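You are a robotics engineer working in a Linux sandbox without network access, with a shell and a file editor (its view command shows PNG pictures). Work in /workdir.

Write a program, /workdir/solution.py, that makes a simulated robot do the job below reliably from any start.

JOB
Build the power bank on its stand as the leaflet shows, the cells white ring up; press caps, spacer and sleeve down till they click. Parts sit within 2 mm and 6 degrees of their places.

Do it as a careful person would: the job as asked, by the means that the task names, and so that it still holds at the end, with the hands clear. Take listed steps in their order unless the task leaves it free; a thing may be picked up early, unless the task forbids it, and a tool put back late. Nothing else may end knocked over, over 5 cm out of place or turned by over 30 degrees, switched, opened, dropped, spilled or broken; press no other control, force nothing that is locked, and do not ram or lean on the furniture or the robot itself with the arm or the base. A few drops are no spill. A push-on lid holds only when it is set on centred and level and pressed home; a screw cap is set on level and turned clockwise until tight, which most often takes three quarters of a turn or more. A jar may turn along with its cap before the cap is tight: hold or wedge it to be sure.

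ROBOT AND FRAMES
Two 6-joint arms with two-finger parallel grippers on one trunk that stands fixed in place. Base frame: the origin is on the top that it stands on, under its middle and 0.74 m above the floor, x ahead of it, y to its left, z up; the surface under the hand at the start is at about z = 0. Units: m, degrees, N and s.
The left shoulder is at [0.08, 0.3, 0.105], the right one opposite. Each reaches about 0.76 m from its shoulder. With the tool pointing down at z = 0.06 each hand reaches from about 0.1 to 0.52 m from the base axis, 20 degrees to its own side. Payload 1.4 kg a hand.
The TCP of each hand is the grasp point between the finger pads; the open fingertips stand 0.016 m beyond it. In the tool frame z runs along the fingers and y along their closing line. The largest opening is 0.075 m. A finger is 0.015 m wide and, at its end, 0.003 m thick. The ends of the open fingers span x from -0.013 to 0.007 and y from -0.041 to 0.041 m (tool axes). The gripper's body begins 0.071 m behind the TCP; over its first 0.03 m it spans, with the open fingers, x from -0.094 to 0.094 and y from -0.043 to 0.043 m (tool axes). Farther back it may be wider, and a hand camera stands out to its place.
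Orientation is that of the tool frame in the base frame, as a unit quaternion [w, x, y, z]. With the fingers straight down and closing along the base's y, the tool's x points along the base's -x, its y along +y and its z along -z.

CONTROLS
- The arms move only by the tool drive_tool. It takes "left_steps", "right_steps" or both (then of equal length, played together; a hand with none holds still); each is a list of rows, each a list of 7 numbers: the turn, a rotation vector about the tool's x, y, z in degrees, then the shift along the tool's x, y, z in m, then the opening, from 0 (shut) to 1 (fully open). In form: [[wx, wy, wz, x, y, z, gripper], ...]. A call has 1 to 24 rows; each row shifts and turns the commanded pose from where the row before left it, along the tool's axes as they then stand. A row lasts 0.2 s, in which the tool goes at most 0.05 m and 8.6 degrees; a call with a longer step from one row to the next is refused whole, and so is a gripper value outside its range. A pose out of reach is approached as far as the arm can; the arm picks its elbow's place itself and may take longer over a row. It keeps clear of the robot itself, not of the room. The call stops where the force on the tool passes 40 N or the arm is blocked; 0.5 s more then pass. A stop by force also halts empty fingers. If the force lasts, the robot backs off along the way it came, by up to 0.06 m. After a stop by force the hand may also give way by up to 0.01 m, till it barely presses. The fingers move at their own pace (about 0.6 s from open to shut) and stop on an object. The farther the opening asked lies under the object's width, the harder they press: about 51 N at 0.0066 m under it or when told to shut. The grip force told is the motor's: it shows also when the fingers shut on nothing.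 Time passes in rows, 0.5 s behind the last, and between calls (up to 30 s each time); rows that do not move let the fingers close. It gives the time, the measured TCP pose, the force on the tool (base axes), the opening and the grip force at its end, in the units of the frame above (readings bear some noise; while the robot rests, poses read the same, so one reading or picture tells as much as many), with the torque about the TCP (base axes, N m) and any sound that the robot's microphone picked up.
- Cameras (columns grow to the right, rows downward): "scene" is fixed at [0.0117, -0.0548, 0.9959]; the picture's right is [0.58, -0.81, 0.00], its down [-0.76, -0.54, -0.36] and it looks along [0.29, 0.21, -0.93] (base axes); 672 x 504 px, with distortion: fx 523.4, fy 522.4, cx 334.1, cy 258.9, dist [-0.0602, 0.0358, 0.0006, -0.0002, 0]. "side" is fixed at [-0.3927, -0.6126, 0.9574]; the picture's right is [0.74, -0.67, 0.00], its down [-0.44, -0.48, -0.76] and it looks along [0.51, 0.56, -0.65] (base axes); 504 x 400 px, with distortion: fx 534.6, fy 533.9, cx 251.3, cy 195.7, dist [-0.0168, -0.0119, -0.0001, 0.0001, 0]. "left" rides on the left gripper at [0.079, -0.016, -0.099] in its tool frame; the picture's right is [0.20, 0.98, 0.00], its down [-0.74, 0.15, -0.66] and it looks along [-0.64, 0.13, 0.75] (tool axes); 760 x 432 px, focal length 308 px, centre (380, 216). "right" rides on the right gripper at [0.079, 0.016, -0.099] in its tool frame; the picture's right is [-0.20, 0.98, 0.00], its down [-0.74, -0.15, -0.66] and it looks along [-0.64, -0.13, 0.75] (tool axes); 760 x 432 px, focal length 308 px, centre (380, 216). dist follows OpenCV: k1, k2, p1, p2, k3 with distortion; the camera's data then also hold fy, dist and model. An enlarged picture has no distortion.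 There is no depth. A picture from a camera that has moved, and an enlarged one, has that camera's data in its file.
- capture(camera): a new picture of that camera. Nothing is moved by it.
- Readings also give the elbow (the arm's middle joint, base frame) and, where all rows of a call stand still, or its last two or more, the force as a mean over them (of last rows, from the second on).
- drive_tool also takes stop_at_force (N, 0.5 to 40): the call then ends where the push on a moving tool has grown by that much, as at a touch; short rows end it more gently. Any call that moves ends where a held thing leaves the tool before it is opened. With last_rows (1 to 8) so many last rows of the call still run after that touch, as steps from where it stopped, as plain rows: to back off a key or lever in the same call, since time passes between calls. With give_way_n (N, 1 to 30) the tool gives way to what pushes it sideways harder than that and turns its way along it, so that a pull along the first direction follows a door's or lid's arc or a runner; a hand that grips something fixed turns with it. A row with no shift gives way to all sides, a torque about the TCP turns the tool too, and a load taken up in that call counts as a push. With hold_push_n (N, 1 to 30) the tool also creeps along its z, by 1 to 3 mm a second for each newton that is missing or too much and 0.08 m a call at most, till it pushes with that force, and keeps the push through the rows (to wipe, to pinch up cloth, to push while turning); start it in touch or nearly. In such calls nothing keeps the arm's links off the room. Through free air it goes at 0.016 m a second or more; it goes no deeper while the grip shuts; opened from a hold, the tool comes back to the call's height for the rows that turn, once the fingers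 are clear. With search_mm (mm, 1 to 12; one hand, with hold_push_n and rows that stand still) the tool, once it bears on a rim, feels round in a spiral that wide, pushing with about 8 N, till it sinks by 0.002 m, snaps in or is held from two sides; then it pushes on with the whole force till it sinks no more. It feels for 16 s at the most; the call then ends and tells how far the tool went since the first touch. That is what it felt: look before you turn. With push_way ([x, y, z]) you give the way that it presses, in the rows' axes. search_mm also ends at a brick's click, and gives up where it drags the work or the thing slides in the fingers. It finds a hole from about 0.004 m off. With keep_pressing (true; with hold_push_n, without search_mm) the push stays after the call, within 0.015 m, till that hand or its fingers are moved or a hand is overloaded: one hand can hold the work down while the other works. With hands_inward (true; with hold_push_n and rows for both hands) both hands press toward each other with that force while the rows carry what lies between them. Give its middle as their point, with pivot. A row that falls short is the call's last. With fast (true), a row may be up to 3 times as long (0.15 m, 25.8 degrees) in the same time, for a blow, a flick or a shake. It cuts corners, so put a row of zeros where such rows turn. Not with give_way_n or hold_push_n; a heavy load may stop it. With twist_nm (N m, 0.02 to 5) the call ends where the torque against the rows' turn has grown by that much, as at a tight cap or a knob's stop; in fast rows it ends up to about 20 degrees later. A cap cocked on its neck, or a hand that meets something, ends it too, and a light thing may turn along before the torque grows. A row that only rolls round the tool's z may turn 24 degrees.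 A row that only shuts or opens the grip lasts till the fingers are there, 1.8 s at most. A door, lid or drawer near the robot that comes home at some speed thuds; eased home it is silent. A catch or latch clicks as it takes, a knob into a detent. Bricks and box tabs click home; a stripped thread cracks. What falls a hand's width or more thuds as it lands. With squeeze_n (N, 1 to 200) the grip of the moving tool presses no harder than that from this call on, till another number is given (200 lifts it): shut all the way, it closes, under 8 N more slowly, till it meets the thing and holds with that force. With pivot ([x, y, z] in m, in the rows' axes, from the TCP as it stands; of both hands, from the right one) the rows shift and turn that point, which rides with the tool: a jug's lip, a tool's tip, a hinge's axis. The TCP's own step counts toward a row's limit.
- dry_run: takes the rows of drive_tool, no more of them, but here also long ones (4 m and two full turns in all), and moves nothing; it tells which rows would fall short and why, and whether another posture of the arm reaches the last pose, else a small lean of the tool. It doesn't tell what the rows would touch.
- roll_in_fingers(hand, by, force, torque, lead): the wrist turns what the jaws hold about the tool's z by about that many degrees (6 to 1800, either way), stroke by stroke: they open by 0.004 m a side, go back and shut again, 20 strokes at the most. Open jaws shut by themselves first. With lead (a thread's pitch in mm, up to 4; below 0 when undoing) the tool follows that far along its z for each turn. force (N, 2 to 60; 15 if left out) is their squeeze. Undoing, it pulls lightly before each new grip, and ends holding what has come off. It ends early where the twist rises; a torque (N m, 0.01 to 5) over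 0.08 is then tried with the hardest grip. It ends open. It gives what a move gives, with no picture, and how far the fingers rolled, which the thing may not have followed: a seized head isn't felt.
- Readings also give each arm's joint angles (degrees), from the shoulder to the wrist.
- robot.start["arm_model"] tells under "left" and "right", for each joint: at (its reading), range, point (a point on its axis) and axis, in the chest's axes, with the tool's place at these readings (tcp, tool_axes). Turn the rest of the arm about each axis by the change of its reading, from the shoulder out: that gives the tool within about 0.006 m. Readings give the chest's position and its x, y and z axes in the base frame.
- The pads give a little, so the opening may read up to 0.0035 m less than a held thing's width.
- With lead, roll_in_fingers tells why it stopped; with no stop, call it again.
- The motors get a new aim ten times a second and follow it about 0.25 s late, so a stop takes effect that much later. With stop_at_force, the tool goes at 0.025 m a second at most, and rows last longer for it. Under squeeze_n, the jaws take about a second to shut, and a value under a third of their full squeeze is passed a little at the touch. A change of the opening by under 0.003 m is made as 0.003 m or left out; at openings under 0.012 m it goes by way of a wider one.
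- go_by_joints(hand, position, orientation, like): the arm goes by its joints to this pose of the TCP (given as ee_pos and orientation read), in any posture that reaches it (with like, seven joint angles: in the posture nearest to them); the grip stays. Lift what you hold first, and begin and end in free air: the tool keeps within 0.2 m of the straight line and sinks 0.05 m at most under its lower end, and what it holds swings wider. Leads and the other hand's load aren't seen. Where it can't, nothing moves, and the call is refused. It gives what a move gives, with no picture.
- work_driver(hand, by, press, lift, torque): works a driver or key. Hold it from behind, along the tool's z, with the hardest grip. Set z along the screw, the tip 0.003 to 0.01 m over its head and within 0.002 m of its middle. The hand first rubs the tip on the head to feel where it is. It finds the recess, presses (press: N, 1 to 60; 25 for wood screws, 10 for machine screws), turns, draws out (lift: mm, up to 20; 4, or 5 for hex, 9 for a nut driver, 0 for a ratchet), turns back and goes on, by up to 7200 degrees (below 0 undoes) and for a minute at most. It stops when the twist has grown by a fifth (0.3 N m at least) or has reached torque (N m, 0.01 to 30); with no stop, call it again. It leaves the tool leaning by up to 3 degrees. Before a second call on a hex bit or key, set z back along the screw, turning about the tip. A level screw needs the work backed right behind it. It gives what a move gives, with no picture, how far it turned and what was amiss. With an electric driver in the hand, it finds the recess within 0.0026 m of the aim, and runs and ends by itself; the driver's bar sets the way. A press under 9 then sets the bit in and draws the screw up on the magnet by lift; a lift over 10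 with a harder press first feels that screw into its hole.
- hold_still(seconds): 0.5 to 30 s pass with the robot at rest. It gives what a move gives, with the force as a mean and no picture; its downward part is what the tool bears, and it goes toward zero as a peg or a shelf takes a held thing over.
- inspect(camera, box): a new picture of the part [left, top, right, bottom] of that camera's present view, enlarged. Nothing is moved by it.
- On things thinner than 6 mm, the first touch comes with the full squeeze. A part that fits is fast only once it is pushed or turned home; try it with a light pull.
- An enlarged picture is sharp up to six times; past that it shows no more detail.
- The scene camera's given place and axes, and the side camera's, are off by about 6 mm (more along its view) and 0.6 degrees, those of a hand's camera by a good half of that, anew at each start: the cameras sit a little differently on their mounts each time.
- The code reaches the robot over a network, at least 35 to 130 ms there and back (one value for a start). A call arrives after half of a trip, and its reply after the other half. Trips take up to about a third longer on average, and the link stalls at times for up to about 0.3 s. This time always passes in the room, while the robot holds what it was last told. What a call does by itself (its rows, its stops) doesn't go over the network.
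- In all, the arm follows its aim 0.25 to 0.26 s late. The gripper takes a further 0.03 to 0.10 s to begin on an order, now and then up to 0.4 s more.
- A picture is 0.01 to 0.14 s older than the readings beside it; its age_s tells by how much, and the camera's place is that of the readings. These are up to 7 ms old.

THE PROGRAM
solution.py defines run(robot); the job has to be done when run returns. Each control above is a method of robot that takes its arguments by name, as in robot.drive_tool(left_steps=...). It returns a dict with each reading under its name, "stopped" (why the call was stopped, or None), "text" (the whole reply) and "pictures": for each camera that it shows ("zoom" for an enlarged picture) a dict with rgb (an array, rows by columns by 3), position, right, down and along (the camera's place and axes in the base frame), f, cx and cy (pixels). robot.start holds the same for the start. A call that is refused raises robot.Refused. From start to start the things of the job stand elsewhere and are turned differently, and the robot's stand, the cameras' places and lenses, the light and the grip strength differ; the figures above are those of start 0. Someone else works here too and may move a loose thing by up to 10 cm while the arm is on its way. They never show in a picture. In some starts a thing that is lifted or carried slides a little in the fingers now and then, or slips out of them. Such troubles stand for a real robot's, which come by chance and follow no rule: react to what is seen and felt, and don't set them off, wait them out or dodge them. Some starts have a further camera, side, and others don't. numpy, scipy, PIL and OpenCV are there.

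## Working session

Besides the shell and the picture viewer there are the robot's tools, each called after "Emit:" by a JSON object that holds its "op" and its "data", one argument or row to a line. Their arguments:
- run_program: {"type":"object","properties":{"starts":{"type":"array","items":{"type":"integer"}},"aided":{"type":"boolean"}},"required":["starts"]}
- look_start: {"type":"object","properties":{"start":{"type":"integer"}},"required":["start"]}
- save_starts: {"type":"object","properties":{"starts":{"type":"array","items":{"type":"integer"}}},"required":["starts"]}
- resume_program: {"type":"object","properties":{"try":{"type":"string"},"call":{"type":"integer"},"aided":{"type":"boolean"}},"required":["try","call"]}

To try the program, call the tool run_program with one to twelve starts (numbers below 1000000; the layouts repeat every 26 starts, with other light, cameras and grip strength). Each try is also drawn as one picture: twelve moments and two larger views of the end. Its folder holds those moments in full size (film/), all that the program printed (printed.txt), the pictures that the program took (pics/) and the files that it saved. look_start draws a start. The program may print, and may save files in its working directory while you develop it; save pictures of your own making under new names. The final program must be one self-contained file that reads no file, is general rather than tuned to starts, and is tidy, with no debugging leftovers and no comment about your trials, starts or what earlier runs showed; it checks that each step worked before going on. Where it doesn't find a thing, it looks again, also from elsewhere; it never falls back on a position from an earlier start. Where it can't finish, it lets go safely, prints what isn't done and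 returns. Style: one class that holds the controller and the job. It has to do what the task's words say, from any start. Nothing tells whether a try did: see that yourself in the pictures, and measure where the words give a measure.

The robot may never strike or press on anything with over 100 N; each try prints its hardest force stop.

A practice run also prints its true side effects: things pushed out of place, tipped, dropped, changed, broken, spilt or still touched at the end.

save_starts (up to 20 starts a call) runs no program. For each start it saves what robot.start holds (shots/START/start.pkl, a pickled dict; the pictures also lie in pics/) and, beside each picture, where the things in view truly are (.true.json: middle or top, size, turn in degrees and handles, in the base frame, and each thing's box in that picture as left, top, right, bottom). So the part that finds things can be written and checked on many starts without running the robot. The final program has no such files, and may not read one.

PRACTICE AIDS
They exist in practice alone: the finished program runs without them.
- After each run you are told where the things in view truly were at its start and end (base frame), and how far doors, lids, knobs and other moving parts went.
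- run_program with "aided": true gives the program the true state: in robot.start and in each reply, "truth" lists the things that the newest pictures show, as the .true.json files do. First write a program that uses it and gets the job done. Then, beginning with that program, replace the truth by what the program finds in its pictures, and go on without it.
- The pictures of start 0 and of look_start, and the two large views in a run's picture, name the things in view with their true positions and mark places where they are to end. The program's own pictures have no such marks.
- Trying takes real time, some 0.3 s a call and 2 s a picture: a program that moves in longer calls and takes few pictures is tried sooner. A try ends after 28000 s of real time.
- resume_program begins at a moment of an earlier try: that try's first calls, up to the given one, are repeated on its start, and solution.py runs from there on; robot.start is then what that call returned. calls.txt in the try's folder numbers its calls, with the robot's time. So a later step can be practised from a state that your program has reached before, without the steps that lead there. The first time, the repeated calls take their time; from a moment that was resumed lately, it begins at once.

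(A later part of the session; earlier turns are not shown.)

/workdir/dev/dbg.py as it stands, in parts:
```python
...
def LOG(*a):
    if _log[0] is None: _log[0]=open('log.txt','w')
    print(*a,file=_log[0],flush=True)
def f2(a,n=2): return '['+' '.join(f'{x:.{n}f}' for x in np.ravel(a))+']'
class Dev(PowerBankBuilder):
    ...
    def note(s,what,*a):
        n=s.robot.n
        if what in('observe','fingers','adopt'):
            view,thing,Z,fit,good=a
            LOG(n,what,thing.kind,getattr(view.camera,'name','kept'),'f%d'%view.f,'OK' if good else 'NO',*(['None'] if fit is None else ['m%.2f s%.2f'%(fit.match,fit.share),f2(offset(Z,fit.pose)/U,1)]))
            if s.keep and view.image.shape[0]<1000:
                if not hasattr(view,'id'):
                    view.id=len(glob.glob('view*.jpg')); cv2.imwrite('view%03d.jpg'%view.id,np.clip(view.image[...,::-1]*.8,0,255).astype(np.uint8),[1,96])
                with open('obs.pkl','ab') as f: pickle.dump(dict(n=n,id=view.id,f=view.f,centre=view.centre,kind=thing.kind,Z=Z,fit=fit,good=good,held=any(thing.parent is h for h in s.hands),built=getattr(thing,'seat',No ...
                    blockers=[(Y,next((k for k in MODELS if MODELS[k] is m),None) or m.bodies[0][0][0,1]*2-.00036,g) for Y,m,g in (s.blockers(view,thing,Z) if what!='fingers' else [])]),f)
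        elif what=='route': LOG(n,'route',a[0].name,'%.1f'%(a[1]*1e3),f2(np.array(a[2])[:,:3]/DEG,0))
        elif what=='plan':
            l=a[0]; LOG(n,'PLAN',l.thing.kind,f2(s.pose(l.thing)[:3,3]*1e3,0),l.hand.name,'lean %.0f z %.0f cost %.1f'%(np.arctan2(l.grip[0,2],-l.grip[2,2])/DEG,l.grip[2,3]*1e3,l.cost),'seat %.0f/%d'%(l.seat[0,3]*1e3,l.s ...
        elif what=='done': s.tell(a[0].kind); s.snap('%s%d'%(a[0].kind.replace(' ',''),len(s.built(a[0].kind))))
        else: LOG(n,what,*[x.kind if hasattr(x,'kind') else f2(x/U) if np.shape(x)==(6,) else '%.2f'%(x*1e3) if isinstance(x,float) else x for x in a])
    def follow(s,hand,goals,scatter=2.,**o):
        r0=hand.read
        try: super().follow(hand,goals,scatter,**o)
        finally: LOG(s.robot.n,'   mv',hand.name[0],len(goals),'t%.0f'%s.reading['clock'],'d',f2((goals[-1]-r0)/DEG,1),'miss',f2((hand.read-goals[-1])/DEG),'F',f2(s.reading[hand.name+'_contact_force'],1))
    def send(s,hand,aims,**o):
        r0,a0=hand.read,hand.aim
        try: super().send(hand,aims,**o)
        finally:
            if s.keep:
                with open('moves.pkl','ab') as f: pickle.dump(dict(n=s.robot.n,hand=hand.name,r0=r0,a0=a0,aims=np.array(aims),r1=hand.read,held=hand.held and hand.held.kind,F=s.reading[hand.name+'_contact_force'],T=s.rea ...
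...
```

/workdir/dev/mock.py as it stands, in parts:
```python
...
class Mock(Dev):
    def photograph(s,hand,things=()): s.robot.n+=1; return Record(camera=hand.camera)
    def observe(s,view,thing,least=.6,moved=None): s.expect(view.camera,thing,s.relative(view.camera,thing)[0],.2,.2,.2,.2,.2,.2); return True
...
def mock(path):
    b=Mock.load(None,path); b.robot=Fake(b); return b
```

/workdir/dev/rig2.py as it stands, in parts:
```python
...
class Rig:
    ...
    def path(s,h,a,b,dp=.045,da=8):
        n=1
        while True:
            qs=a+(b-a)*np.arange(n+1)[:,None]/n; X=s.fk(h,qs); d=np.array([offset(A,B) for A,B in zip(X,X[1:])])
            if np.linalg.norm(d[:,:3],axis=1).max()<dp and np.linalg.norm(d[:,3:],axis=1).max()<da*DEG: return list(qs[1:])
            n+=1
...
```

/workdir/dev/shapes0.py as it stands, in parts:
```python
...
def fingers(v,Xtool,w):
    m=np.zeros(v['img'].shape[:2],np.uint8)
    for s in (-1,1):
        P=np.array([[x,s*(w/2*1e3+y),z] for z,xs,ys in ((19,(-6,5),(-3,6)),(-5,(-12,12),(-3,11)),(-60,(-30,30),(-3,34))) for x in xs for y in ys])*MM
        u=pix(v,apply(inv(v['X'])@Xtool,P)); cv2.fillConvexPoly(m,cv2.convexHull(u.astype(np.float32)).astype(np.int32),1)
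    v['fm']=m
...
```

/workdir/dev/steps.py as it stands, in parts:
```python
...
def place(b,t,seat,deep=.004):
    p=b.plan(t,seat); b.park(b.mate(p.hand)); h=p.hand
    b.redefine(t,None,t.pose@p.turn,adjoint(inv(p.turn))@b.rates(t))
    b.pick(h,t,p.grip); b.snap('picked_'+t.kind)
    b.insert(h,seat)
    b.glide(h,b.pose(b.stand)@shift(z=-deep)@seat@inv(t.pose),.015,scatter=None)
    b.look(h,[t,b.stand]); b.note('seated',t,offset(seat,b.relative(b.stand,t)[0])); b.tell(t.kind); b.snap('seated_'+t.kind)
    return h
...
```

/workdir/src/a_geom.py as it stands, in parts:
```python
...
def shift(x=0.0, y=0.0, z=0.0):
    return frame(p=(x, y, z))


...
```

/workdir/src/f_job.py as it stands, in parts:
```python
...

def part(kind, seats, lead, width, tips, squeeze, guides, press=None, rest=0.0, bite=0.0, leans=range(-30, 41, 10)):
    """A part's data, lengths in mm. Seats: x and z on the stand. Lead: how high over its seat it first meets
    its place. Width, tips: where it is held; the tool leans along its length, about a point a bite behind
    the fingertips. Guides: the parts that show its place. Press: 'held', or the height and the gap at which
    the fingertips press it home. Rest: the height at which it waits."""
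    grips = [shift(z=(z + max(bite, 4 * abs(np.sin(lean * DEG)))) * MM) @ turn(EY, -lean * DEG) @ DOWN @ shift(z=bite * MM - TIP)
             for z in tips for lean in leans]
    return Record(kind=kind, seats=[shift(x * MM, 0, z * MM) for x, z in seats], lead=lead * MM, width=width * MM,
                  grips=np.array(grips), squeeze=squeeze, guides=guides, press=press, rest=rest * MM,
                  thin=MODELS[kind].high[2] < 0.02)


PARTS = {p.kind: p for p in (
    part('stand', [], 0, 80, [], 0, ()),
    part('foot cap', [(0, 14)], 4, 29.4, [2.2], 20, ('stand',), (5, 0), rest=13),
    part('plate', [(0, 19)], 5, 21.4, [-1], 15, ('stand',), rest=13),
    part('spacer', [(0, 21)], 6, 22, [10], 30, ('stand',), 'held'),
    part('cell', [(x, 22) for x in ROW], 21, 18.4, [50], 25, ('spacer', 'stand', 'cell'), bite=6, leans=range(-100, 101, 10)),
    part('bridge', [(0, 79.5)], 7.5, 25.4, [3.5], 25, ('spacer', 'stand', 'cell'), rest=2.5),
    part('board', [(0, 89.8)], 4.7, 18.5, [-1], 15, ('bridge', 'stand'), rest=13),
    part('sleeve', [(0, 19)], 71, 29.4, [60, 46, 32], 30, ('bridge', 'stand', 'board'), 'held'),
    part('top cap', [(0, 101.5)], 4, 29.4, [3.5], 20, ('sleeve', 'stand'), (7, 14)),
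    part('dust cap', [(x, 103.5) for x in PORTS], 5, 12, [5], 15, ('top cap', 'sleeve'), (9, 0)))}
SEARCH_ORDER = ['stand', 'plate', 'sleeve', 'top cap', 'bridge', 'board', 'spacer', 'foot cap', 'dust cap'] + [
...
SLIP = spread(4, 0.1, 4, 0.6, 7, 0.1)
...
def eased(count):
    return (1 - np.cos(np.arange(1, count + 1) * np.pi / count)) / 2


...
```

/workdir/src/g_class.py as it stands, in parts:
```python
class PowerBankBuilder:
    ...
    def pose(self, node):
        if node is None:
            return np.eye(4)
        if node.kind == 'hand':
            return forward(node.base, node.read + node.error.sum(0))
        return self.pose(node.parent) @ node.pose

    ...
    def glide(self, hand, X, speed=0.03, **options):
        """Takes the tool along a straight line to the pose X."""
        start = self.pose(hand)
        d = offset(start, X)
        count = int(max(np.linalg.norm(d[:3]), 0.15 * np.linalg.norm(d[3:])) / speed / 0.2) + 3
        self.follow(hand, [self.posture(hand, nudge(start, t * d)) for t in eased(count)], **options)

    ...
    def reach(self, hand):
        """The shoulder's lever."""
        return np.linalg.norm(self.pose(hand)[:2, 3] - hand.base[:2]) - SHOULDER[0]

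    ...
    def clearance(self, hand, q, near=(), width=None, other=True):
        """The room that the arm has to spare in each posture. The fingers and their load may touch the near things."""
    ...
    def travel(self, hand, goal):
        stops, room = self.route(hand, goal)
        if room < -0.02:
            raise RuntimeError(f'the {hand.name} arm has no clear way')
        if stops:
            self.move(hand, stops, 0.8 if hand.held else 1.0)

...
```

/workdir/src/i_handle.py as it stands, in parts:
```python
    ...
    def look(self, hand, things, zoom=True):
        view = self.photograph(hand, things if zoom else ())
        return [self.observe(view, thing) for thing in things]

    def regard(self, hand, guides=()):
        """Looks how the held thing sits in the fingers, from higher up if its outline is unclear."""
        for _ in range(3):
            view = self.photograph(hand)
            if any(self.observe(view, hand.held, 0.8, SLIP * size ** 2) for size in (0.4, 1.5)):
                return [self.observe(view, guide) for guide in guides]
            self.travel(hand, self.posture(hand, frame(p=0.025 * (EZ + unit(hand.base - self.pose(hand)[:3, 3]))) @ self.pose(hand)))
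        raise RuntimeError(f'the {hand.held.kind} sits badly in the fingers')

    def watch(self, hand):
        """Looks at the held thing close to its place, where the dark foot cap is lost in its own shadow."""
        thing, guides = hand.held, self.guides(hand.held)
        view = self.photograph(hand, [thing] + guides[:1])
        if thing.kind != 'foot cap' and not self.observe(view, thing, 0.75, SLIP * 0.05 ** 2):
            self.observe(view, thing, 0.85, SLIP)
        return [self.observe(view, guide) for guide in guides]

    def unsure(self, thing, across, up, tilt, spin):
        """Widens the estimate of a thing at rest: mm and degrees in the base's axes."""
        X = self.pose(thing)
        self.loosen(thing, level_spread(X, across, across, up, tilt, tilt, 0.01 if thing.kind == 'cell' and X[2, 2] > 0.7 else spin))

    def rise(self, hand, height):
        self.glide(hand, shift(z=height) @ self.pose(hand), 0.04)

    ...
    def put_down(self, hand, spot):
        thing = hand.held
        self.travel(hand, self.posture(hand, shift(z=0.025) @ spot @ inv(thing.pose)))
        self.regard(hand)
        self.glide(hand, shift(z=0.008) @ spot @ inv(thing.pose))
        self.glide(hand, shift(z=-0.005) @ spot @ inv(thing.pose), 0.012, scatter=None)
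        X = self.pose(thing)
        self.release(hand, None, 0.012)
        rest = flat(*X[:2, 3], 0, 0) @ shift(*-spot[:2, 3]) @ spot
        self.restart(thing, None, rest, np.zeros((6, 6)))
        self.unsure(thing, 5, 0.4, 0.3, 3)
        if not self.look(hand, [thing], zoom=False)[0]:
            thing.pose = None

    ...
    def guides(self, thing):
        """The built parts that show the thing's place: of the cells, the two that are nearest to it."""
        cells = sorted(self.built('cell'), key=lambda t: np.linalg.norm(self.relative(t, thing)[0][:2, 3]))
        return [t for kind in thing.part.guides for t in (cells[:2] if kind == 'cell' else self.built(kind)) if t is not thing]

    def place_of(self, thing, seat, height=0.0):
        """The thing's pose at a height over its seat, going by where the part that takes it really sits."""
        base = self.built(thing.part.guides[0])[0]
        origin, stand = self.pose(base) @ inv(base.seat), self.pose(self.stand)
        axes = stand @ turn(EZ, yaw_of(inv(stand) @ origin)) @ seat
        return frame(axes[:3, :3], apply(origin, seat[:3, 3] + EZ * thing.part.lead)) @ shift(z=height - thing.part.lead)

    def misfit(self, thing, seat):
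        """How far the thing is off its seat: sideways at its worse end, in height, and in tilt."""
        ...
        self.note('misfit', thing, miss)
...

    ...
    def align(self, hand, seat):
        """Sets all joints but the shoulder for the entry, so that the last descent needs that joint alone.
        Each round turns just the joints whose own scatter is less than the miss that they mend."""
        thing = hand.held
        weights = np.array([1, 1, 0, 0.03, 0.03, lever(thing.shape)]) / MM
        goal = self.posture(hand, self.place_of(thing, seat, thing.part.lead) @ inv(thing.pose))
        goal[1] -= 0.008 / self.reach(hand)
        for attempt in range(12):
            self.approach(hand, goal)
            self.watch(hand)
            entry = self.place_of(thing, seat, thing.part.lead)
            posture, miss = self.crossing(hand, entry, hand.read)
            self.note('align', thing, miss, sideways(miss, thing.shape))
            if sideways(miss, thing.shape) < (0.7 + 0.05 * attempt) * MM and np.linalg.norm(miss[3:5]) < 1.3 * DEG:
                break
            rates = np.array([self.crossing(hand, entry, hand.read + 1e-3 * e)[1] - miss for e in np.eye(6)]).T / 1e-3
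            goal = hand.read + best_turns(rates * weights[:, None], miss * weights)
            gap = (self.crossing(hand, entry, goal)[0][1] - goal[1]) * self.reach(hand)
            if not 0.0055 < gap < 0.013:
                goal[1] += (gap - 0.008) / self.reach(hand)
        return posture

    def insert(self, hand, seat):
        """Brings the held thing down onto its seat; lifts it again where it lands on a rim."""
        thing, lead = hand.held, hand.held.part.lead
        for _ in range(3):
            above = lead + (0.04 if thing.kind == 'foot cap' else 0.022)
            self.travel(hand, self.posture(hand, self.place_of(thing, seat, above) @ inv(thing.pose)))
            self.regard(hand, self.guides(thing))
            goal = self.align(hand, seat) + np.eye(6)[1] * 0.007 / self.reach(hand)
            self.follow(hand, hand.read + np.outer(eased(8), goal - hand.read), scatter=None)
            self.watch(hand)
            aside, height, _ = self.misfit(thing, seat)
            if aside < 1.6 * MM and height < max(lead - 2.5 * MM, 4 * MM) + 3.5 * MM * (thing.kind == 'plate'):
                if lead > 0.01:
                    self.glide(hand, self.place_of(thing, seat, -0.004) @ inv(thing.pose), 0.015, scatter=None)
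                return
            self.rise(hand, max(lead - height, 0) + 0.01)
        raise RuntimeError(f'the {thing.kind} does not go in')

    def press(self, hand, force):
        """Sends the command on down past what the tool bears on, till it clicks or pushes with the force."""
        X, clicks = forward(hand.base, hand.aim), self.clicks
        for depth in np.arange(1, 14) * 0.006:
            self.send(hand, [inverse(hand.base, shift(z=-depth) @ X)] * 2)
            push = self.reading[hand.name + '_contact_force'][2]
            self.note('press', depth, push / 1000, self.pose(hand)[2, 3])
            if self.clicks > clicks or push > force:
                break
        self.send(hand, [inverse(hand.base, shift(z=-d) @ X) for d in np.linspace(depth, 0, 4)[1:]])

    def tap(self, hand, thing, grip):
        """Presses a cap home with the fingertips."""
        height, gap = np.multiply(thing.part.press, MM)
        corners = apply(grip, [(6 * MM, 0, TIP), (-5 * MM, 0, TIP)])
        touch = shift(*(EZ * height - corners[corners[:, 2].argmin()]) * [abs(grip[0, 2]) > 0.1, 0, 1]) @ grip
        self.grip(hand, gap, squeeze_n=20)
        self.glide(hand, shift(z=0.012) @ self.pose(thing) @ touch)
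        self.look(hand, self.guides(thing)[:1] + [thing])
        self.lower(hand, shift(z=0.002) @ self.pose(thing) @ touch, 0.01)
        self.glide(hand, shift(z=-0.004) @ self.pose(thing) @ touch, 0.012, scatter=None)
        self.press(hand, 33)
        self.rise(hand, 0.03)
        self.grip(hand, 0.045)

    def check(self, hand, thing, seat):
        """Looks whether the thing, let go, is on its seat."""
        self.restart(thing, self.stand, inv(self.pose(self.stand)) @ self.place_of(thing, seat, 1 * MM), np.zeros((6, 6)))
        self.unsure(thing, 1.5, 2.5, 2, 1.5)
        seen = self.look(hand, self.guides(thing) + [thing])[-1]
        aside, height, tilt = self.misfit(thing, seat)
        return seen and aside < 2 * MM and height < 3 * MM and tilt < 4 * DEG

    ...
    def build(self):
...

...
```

View /workdir/v/a.png

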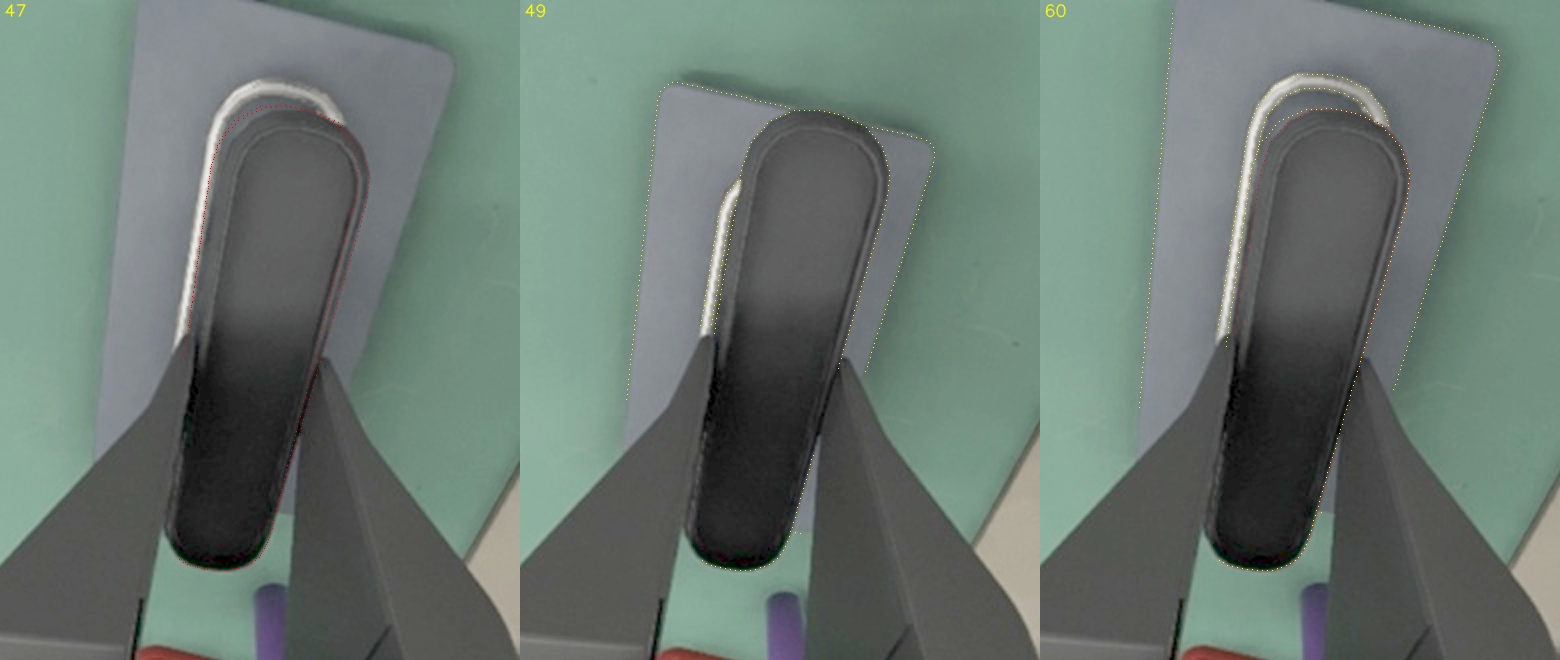

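```bash
cd /workdir && python3 - <<'E'
s=open('src/i_handle.py').read()
a=s.index("    def regard("); b=s.index("    def watch")
s=s[:a]+'''    def regard(self, hand, X, guides=()):
        """Takes the held thing to the pose X and looks how it sits in the fingers. Where its outline is
        unclear there, as that of the foot cap is before the stand, it is looked at farther aside."""
        def posture(aside):
            return self.posture(hand, shift(z=abs(aside) / 4) @ X @ shift(y=aside) @ inv(hand.held.pose))

        sides = sorted((0.065, -0.065), key=lambda aside: abs(posture(aside)[2]) / 10 - self.clearance(hand, posture(aside)))
        for aside in [0] * (hand.held.kind != 'foot cap') + sides:
            self.travel(hand, posture(aside))
            view = self.photograph(hand)
            if any(self.observe(view, hand.held, 0.8, SLIP * size ** 2) for size in (0.4, 1.5)):
                if aside:
                    self.travel(hand, posture(0))
                    view = self.photograph(hand)
                return [self.observe(view, guide) for guide in guides]
        raise RuntimeError(f'the {hand.held.kind} sits badly in the fingers')

'''+s[b:]
s=s.replace('''        self.travel(hand, self.posture(hand, shift(z=0.025) @ spot @ inv(thing.pose)))
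        self.regard(hand)
''','''        self.regard(hand, shift(z=0.025) @ spot)
''')
s=s.replace('''        return posture

''','''        return posture[1]

''')
a=s.index("    def insert("); b=s.index("    def press(")
s=s[:a]+'''    def push(self, hand):
        return self.reading[hand.name + '_contact_force'][2]

    def sink(self, hand, seat, shoulder):
        """Lowers the held thing by the shoulder, past the given angle, till it is in or bears on something."""
        part, shoulder_only = hand.held.part, np.eye(6)[1]
        self.follow(hand, hand.read + np.outer(eased(8), shoulder_only * (shoulder - hand.read[1] + part.sink / self.reach(hand))), None)
        for _ in range(8):
            inside = self.misfit(hand.held, seat)[1] < part.lead - part.sink + 0.5 * MM
            if inside or self.push(hand) > (8 if part.sink > 2 * MM else 3):
                break
            self.send(hand, [hand.aim + shoulder_only * 0.003 / self.reach(hand)])

    def insert(self, hand, seat):
        """Brings the held thing down onto its seat; lifts it again where it lands on a rim."""
        thing, part = hand.held, hand.held.part
        for _ in range(3):
            self.regard(hand, self.place_of(thing, seat, part.lead + 0.022), self.guides(thing))
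            self.sink(hand, seat, self.align(hand, seat))
            self.watch(hand)
            aside, height, _ = self.misfit(thing, seat)
            if aside < 1.6 * MM and (height < part.lead - part.sink / 2 or part.sink <= 2 * MM):
                if part.lead > 0.01:
                    self.glide(hand, self.place_of(thing, seat, -0.004) @ inv(thing.pose), 0.015, scatter=None)
                return
            self.rise(hand, max(part.lead - height, 0) + 0.012)
        raise RuntimeError(f'the {thing.kind} does not go in')

'''+s[b:]
s=s.replace('''            push = self.reading[hand.name + '_contact_force'][2]
            self.note('press', depth, push / 1000, self.pose(hand)[2, 3])
            if self.clicks > clicks or push > force:''','''            self.note('press', depth, self.push(hand) / 1000, self.pose(hand)[2, 3])
            if self.clicks > clicks or self.push(hand) > force:''')
s=s.replace('''        self.unsure(thing, 1.5, 2.5, 2, 1.5)
        seen =''','''        self.unsure(thing, 1.5, 2.5, 2, 1.5)
        if thing.kind == 'foot cap':
            return self.look(hand, [self.stand])[0]
        seen =''')
s=s.replace("self.look(hand, self.guides(thing)[:1] + [thing])","self.look(hand, self.guides(thing)[:1] + [thing] * (thing.kind != 'foot cap'))")
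open('src/i_handle.py','w').write(s)
s=open('src/f_job.py').read()
s=s.replace("def part(kind, seats, lead, width","def part(kind, seats, lead, sink, width").replace("lead=lead * MM,","lead=lead * MM, sink=sink * MM,").replace('''its place. Width, tips''','''its place. Sink: how far it then goes in by the shoulder alone. Width, tips''')
for a,b in (("'stand', [], 0,","'stand', [], 0, 0,"),("[(0, 14)], 4,","[(0, 14)], 4.5, 1.5,"),("[(0, 19)], 5,","[(0, 19)], 7.5, 1,"),("[(0, 21)], 6,","[(0, 21)], 6, 4,"),("for x in ROW], 21,","for x in ROW], 21, 6,"),("], 7.5, 25.4","], 7.5, 6, 25.4"),("], 4.7,","], 4.7, 2,"),("], 71,","], 71, 6,"),("[(0, 101.5)], 4,","[(0, 101.5)], 4, 2.5,"),("PORTS], 5,","PORTS], 5, 3,")):
    assert a in s,a; s=s.replace(a,b)
s=s.replace("29.4, [2.2]","29.4, [2.6]").replace("21.4, [-1]","21.4, [-0.6]")
open('src/f_job.py','w').write(s)
s=open('dev/dbg.py').read()
s=s.replace("        elif what=='done'","        elif what=='misfit': LOG(n,what,a[0].kind,f2(a[1]/U,1),'F',f2([s.push(h) for h in s.hands if h.held],1))\n        elif what=='done'")
open('dev/dbg.py','w').write(s)
E
export OMP_NUM_THREADS=1; cat > /tmp/t.py <<'E'
import sys; sys.path.insert(0,'/workdir/dev')
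from mock import *
for s in (3,7,10,21):
    b=mock('/workdir/runs/032_start%d/state_survey.pkl'%s); t=time.time()
    try: b.build()
    except RuntimeError as e: print(e)
    print(s,time.time()-t,b.robot.n,b.reading['clock'])
E
python3 /tmp/t.py; grep -E "PLAN|TROUBLE" /tmp/mock.log | cut -d' ' -f3- | paste - -
```

```text
3 5.4179441928863525 370 392.1999999999863
7 7.249783515930176 399 432.799999999984
10 4.793365240097046 391 431.79999999998404
cell: the cell does not go in
cell: the cell does not go in
cell: the cell does not go in
cell: the cell does not go in
cell: the cell does not go in
cell: the cell does not go in
cell: the cell does not go in
cell: the cell does not go in
cell: the cell does not go in
cell: the cell does not go in
the cell could not be fitted
21 6.494263648986816 330 302.5999999999914
foot cap [258 243 13] left lean 0 z 19 cost 0.3 seat 0/-1	plate [308 267 13] left lean 0 z 15 cost 0.3 seat 0/-1
spacer [108 6 0] left lean 0 z 26 cost 0.3 seat 0/-1	cell [231 -89 -0] right lean -10 z 66 cost 0.7 seat 42/1
cell [211 -254 0] right lean -10 z 66 cost 2.1 seat 21/1	cell [455 -66 -0] right lean -20 z 65 cost 4.0 seat 0/1
cell [510 -216 -0] right lean 20 z 65 cost 6.6 seat -42/-1	cell [199 -345 0] right lean 10 z 66 cost 7.2 seat -21/-1
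bridge [250 127 0] left lean 10 z 20 cost 0.7 seat 0/-1	board [410 315 13] left lean 10 z 15 cost 0.8 seat 0/-1
sleeve [413 -205 -0] right lean 20 z 48 cost 2.3 seat 0/-1	top cap [120 -162 0] right lean -20 z 20 cost 3.6 seat 0/1
dust cap [231 34 -0] left lean 10 z 21 cost 0.6 seat 26/-1	dust cap [399 -295 0] right lean 20 z 21 cost 2.4 seat -26/-1
foot cap [248 394 13] left lean 0 z 19 cost 0.0 seat 0/-1	plate [304 385 13] left lean 0 z 15 cost 0.0 seat 0/-1
spacer [192 -35 -0] left lean 0 z 26 cost 0.1 seat 0/-1	cell [201 116 0] left lean 0 z 66 cost 0.0 seat -42/-1
cell [182 164 0] left lean 0 z 66 cost 0.0 seat -21/-1	cell [293 14 0] left lean 0 z 66 cost 0.1 seat 0/-1
cell [397 185 0] left lean 0 z 66 cost 0.3 seat 21/-1	cell [422 -134 -0] right lean 0 z 66 cost 6.3 spot [140 -20 0]
cell [140 -20 0] left lean 0 z 66 cost 0.0 seat 42/-1	bridge [361 377 3] left lean 0 z 20 cost 0.0 seat 0/-1
board [415 365 13] left lean 0 z 15 cost 0.1 seat 0/-1	sleeve [450 198 -0] left lean 0 z 48 cost 0.8 seat 0/-1
top cap [148 -167 0] left lean 20 z 20 cost 3.0 seat 0/-1	dust cap [93 119 0] left lean -10 z 21 cost 0.7 seat 26/1
dust cap [249 -139 -0] left lean 10 z 21 cost 2.5 seat -26/-1	foot cap [257 334 13] left lean 0 z 19 cost 0.0 seat 0/-1
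plate [302 368 13] left lean 0 z 15 cost 0.0 seat 0/-1	spacer [114 -135 0] left lean 10 z 26 cost 1.2 seat 0/-1
cell [181 73 0] left lean 0 z 66 cost 0.0 seat -42/-1	cell [119 28 0] left lean 0 z 66 cost 0.0 seat -21/-1
cell [175 -14 0] left lean 0 z 66 cost 0.0 seat 0/-1	cell [182 207 0] left lean 0 z 66 cost 1.2 seat 21/-1
cell [455 38 0] left lean -10 z 66 cost 2.3 seat 42/-1	bridge [407 157 -0] left lean 0 z 20 cost 0.1 seat 0/-1
board [392 435 13] left lean 0 z 15 cost 0.1 seat 0/-1	sleeve [467 -70 -0] right lean 20 z 48 cost 5.9 seat 0/1
top cap [227 -122 -0] left lean 10 z 20 cost 1.5 seat 0/-1	dust cap [232 -37 -0] left lean 0 z 21 cost 0.2 seat 26/-1
dust cap [414 -186 -0] right lean 20 z 21 cost 2.6 seat -26/1	foot cap [247 474 13] left lean -10 z 19 cost 0.4 seat 0/-1
plate [302 463 13] left lean -10 z 16 cost 0.4 seat 0/-1	spacer [149 91 -0] left lean -10 z 26 cost 0.4 seat 0/-1
cell [367 298 0] left lean 0 z 66 cost 0.0 seat -42/-1	the cell does not go in
the cell does not go in	cell [45 71 0] left lean 0 z 66 cost 0.0 seat -21/-1
the cell does not go in	the cell does not go in
the cell does not go in	the cell does not go in
the cell does not go in	the cell does not go in
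the cell does not go in	the cell does not go in
```

```bash
cd /workdir; wc -l src/*.py dev/*
```

```text
    129 src/a_geom.py
     68 src/b_arm.py
     46 src/c_shapes.py
    298 src/d_vision.py
     84 src/e_room.py
     87 src/f_job.py
    484 src/g_class.py
    100 src/h_plan.py
    274 src/i_handle.py
      0 dev/__pycache__
     20 dev/ana.py
     13 dev/cam.py
     86 dev/dbg.py
     14 dev/exp_foot.py
     86 dev/fit0.py
     39 dev/kin.py
      3 dev/lg.sh
     28 dev/lib.py
     27 dev/mock.py
     12 dev/mont.py
     16 dev/ref2.py
     41 dev/refine.py
     42 dev/rig.py
     41 dev/rig2.py
     41 dev/shapes0.py
     25 dev/show.py
     51 dev/steps.py
     15 dev/survey.py
      7 dev/tr.py
   2177 totalwc: dev/__pycache__: Is a directory
```

```bash
cd /workdir; cat src/a_geom.py src/b_arm.py src/c_shapes.py
```

```text
"""Builds the power bank on its stand with two soft, camera-guided arms."""
import itertools
from types import SimpleNamespace as Record

import cv2
import numpy as np
from scipy.linalg import block_diag
from scipy.ndimage import grey_opening, map_coordinates
from scipy.spatial import ConvexHull
from scipy.spatial.transform import Rotation

MM = 1e-3
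DEG = np.pi / 180
EX, EY, EZ = np.eye(3)


# ---------------------------------------------------------------- rigid motions

def rot(v):
    """Rotation matrix of a rotation vector."""
    return cv2.Rodrigues(np.asarray(v, float))[0]


def rotvec(R):
    return Rotation.from_matrix(R).as_rotvec()


def frame(R=None, p=None):
    X = np.eye(4)
    if R is not None:
        X[:3, :3] = R
    if p is not None:
        X[:3, 3] = p
    return X


def shift(x=0.0, y=0.0, z=0.0):
    return frame(p=(x, y, z))


def turn(axis, angle):
    return frame(rot(axis * angle))


def flat(x, y, z, yaw):
    return frame(rot(EZ * yaw), (x, y, z))


def inv(X):
    return frame(X[:3, :3].T, -X[:3, :3].T @ X[:3, 3])


def apply(X, points):
    return np.asarray(points) @ X[:3, :3].T + X[:3, 3]


def nudge(X, d):
    """X shifted by d[:3] and turned by d[3:], both along its own axes."""
    return X @ frame(rot(d[3:]), d[:3])


def offset(A, B):
    """The d for which nudge(A, d) is B."""
    D = inv(A) @ B
    return np.r_[D[:3, 3], rotvec(D[:3, :3])]


def adjoint(X):
    """Carries a small shift and turn from the axes of X to those that X is given in."""
    R, p = X[:3, :3], X[:3, 3]
    return np.block([[R, np.cross(p, R.T).T], [np.zeros((3, 3)), R]])


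def spread(*sigma):
    """Covariance of a pose from three shifts in mm and three turns in degrees."""
    return np.diag(np.multiply(sigma, [MM] * 3 + [DEG] * 3) ** 2)


def yaw_of(X):
    return np.arctan2(X[1, 0], X[0, 0])


def tilt_of(X):
    return np.arccos(np.clip(X[2, 2], -1, 1))


def unit(v):
    return v / np.maximum(np.linalg.norm(v, axis=-1, keepdims=True), 1e-12)


# ---------------------------------------------------------------- shapes (given in mm)

def rounded(length, width, radius, z, x=0.0, y=0.0, steps=4):
    """Level outline of a rectangle with rounded corners."""
    points = []
    for k, (sx, sy) in enumerate(((1, 1), (-1, 1), (-1, -1), (1, -1))):
        a = (k + np.linspace(0, 1, steps + 1)) * np.pi / 2
        points.append(np.c_[x + sx * (length / 2 - radius) + radius * np.cos(a),
                            y + sy * (width / 2 - radius) + radius * np.sin(a), np.full(len(a), z)])
    return np.vstack(points) * MM


def disc(radius, z, x=0.0, y=0.0, steps=20, phase=0.0):
    a = (np.arange(steps) + phase) * 2 * np.pi / steps
    return np.c_[x + radius * np.cos(a), y + radius * np.sin(a), np.full(steps, z)] * MM


def slab(length, width, radius, z0, z1, bevel=0.0, x=0.0, y=0.0, steps=4):
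    """Corner points of an upright prism whose upper and lower edges are bevelled."""
    rings = [(0, z0 + bevel), (0, z1 - bevel)]
    if bevel:
        rings += [(0.3 * bevel, z0 + 0.3 * bevel), (0.3 * bevel, z1 - 0.3 * bevel), (bevel, z0), (bevel, z1)]
    return np.vstack([rounded(length - 2 * d, width - 2 * d, max(radius - d, 0.01), z, x, y, steps)
                      for d, z in rings])


def planes(points):
    """Bounding planes (outward normal, offset) of the convex hull of the points."""
    return np.unique(ConvexHull(points).equations.round(5), axis=0)


def hidden(eye, points, bounds, margin):
    """Which points lie behind or in a convex body, grown by the margin, as seen from the eye."""
    start = bounds[:, :3] @ eye + bounds[:, 3] - margin
    rate = (points - eye) @ bounds[:, :3].T
    t = -start / np.where(np.abs(rate) < 1e-12, 1e-12, rate)
    enter = np.where(rate < 0, t, 0).max(axis=1)
    leave = np.where(rate >= 0, t, 1).min(axis=1)
    return enter < np.minimum(leave, 1)


# ---------------------------------------------------------------- the arms

UPPER_ARM, FOREARM, WRIST_LINK = 0.264, np.array([0.245, 0.0, 0.06]), 0.074
SHOULDER = np.array([0.02, 0.0, 0.1051])
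WRIST_TO_TCP = np.array([0.044, 0.0, 0.1662])
TOOL_AT_ZERO = np.array([[0.0, 0.0, 1.0], [0.0, 1.0, 0.0], [-1.0, 0.0, 0.0]])
BASES = {'left': np.array([0.06, 0.3, 0.0]), 'right': np.array([0.06, -0.3, 0.0])}
LIMITS = np.array([[-145, -86, -84, -87, -86, -116], [145, 115, 82, 87, 86, 116]]) * DEG


def about(axis, angle):
    """Rotation matrices about the x (0), y (1) or z (2) axis for an array of angles."""
    R = np.zeros(np.shape(angle) + (3, 3))
    i, j = (axis + 1) % 3, (axis + 2) % 3
    R[..., axis, axis] = 1
    R[..., i, i] = R[..., j, j] = np.cos(angle)
    R[..., j, i] = np.sin(angle)
    R[..., i, j] = -R[..., j, i]
    return R


def chain(base, q):
    """Tool poses and the shoulder, elbow, forearm end and wrist points for arrays of joint angles."""
    q = np.asarray(q)
    R = about(2, q[..., 0])
    joints = [base + R @ SHOULDER]
    for k, link in ((1, EZ * UPPER_ARM), (2, FOREARM), (3, EX * WRIST_LINK)):
        R = R @ about(1, q[..., k])
        joints.append(joints[-1] + R @ link)
    R = R @ about(2, q[..., 4]) @ about(0, q[..., 5]) @ TOOL_AT_ZERO
    X = np.zeros(q.shape[:-1] + (4, 4))
    X[..., :3, :3], X[..., :3, 3], X[..., 3, 3] = R, joints[-1] + R @ WRIST_TO_TCP, 1
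    return X, np.stack(joints, -2)


def forward(base, q):
    return chain(base, q)[0]


def inverse(base, X):
    """Joint angles (elbow up) for arrays of tool poses; NaN where the arm is too short."""
    R = X[..., :3, :3]
    w = X[..., :3, 3] - R @ WRIST_TO_TCP - base
    q1 = np.arctan2(w[..., 1], w[..., 0])
    M = about(2, -q1) @ R @ TOOL_AT_ZERO.T
    pitch = np.arctan2(-M[..., 2, 0], M[..., 0, 0])
    a = np.hypot(w[..., 0], w[..., 1]) - WRIST_LINK * np.cos(pitch) - SHOULDER[0]
    b = w[..., 2] + WRIST_LINK * np.sin(pitch) - SHOULDER[2]
    fore = np.linalg.norm(FOREARM)
    c = (a * a + b * b - UPPER_ARM ** 2 - fore ** 2) / (2 * UPPER_ARM * fore)
    bend = np.arccos(np.where(np.abs(c) < 0.98, c, np.nan))
    q2 = np.arctan2(a, b) - np.arctan2(fore * np.sin(bend), UPPER_ARM + fore * np.cos(bend))
    q3 = bend - np.arctan2(FOREARM[0], FOREARM[2])
    return np.stack([q1, q2, q3, pitch - q2 - q3, np.arcsin(np.clip(M[..., 1, 0], -1, 1)),
                     np.arctan2(-M[..., 1, 2], M[..., 1, 1])], -1)


def slack(q):
    """Distance of the joint angles from their nearest limit; negative where they are out of reach."""
    return np.nan_to_num(np.minimum(q - LIMITS[0], LIMITS[1] - q).min(-1), nan=-1.0)


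def jacobian(base, q):
    """Motion of the tool along and about its own axes for each joint."""
    X = forward(base, np.vstack([q, q + 1e-5 * np.eye(6)]))
    return np.array([offset(X[0], Y) for Y in X[1:]]).T / 1e-5


# ---------------------------------------------------------------- the parts

def model(bodies, loops=()):
    """A thing as convex bodies and level loops on the first of them. Each comes with the colour
    weights under which its inside is brighter than its surroundings (None: its outline is unused)."""
    corners = np.vstack([points for points, _ in bodies])
    return Record(bodies=bodies, loops=loops, bounds=[planes(points) for points, _ in bodies],
                  corners=corners[ConvexHull(corners).vertices], low=corners.min(0), high=corners.max(0))


def jaws(width):
    """Both fingers in the tool's axes."""
    tip = [(5.8, 0, 16), (-4.6, 0, 16), (7, 1.7, 15.4), (6.8, 2.73, 15), (-4.6, 2, 15.4),
           (5, 0, -3), (-21.3, 0, -3), (6.8, 5.9, -3), (-19, 4, -3)]
    root = [(7.5, 0, -2), (-21, 0, -2), (7.5, 6.5, -2), (-21, 6.5, -2), (-55, 0, -32),
            (7.5, 0, -57), (-95, 0, -45), (-95, 30, -45), (7.5, 31, -45), (7.5, 31, -57)]
    return model([((np.array(points) * MM + EY * (width / 2 + 0.18 * MM)) * [1, side, 1], weights)
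                  for points, weights in ((tip, DARK), (root, None)) for side in (1, -1)])


DARK, LIGHT = (-0.25, -0.45, -0.3), (0.7, -0.1, 0.4)
ROW = np.arange(-2, 3) * 21.0
PINS, PORTS = (-47.0, 47.0), (-26.0, 26.0)
MODELS = {
    'stand': model([(slab(150.1, 80.1, 5.4, 13.4, 13.8), (-0.1, -0.9, 1))],
                   [(rounded(121, 37.4, 16.4, 17), (0.5, 0.5, 0)), (rounded(114.8, 30.8, 13.1, 16.5), (-0.5, -0.5, 0))]),
    'foot cap': model([(np.vstack([slab(113.4, 29.4, 12.6, 0, 4.5, 0.6), slab(109.6, 26, 11, 5, 9.8, 0.3)]),
                        (-0.4, -0.4, -0.2))]),
    'plate': model([(slab(105.2, 21.4, 8.8, 0, 1.2), (1, -0.6, -0.4))] +
                   [(np.vstack([disc(5.8, 1.2, x), disc(5.2, 3, x)]), (-0.9, 0.1, 0.8)) for x in ROW]),
    'spacer': model([(slab(106.2, 22.2, 8.9, 0, 22, 0.25, steps=3), LIGHT)],
                    [(disc(9.8, 22, x, steps=12, phase=0.5), DARK) for x in ROW]),
    'cell': model([(np.vstack([disc(8.7, 0), disc(9.2, 0.5), disc(9.2, 63.4), disc(8.9, 63.8)]), (0.5, -1, 0.6)),
                   (np.vstack([disc(4.1, 64), disc(4.1, 65)]), None)], [(disc(7.33, 64.2), (0, 1, 0))]),
    'bridge': model([(slab(109.6, 25.4, 10.7, 0, 10.3, 1), (1, -1, 0))],
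                    [(rounded(6.2, 12.2, 1, 10.4, x), (0, 0.5, 0.5)) for x in ROW]),
    'board': model([(slab(101.8, 18.5, 5.8, 0, 1.6), (-1, 0.7, -0.2))] +
                   [(slab(14.2, 6.6, 0.3, 1.6, 10.2, 0, x, steps=1), (1, -0.8, 0)) for x in PORTS],
                   [(disc(1.85, 1.6, x), (1, -0.6, 0)) for x in PINS]),
    'sleeve': model([(slab(113.4, 29.4, 12.6, 0, 86), (-0.4, -0.6, 1))], [(rounded(111, 27, 11.4, 86), DARK)]),
    'top cap': model([(slab(113.4, 29.4, 12.6, 3.2, 7, 0.45), LIGHT), (slab(109.6, 26, 11, 0, 3.2), None)],
                     [(rounded(15.4, 7.4, 0.1, 7, x, steps=1), DARK) for x in PORTS] + [(disc(4.5, 7.5), DARK)]),
    'dust cap': model([(slab(20, 12, 2.6, 5, 9, 0.4), (1, -0.4, -0.6)), (slab(13.7, 6, 0.5, 0, 5), (1, -0.4, -0.6))]),
}
```

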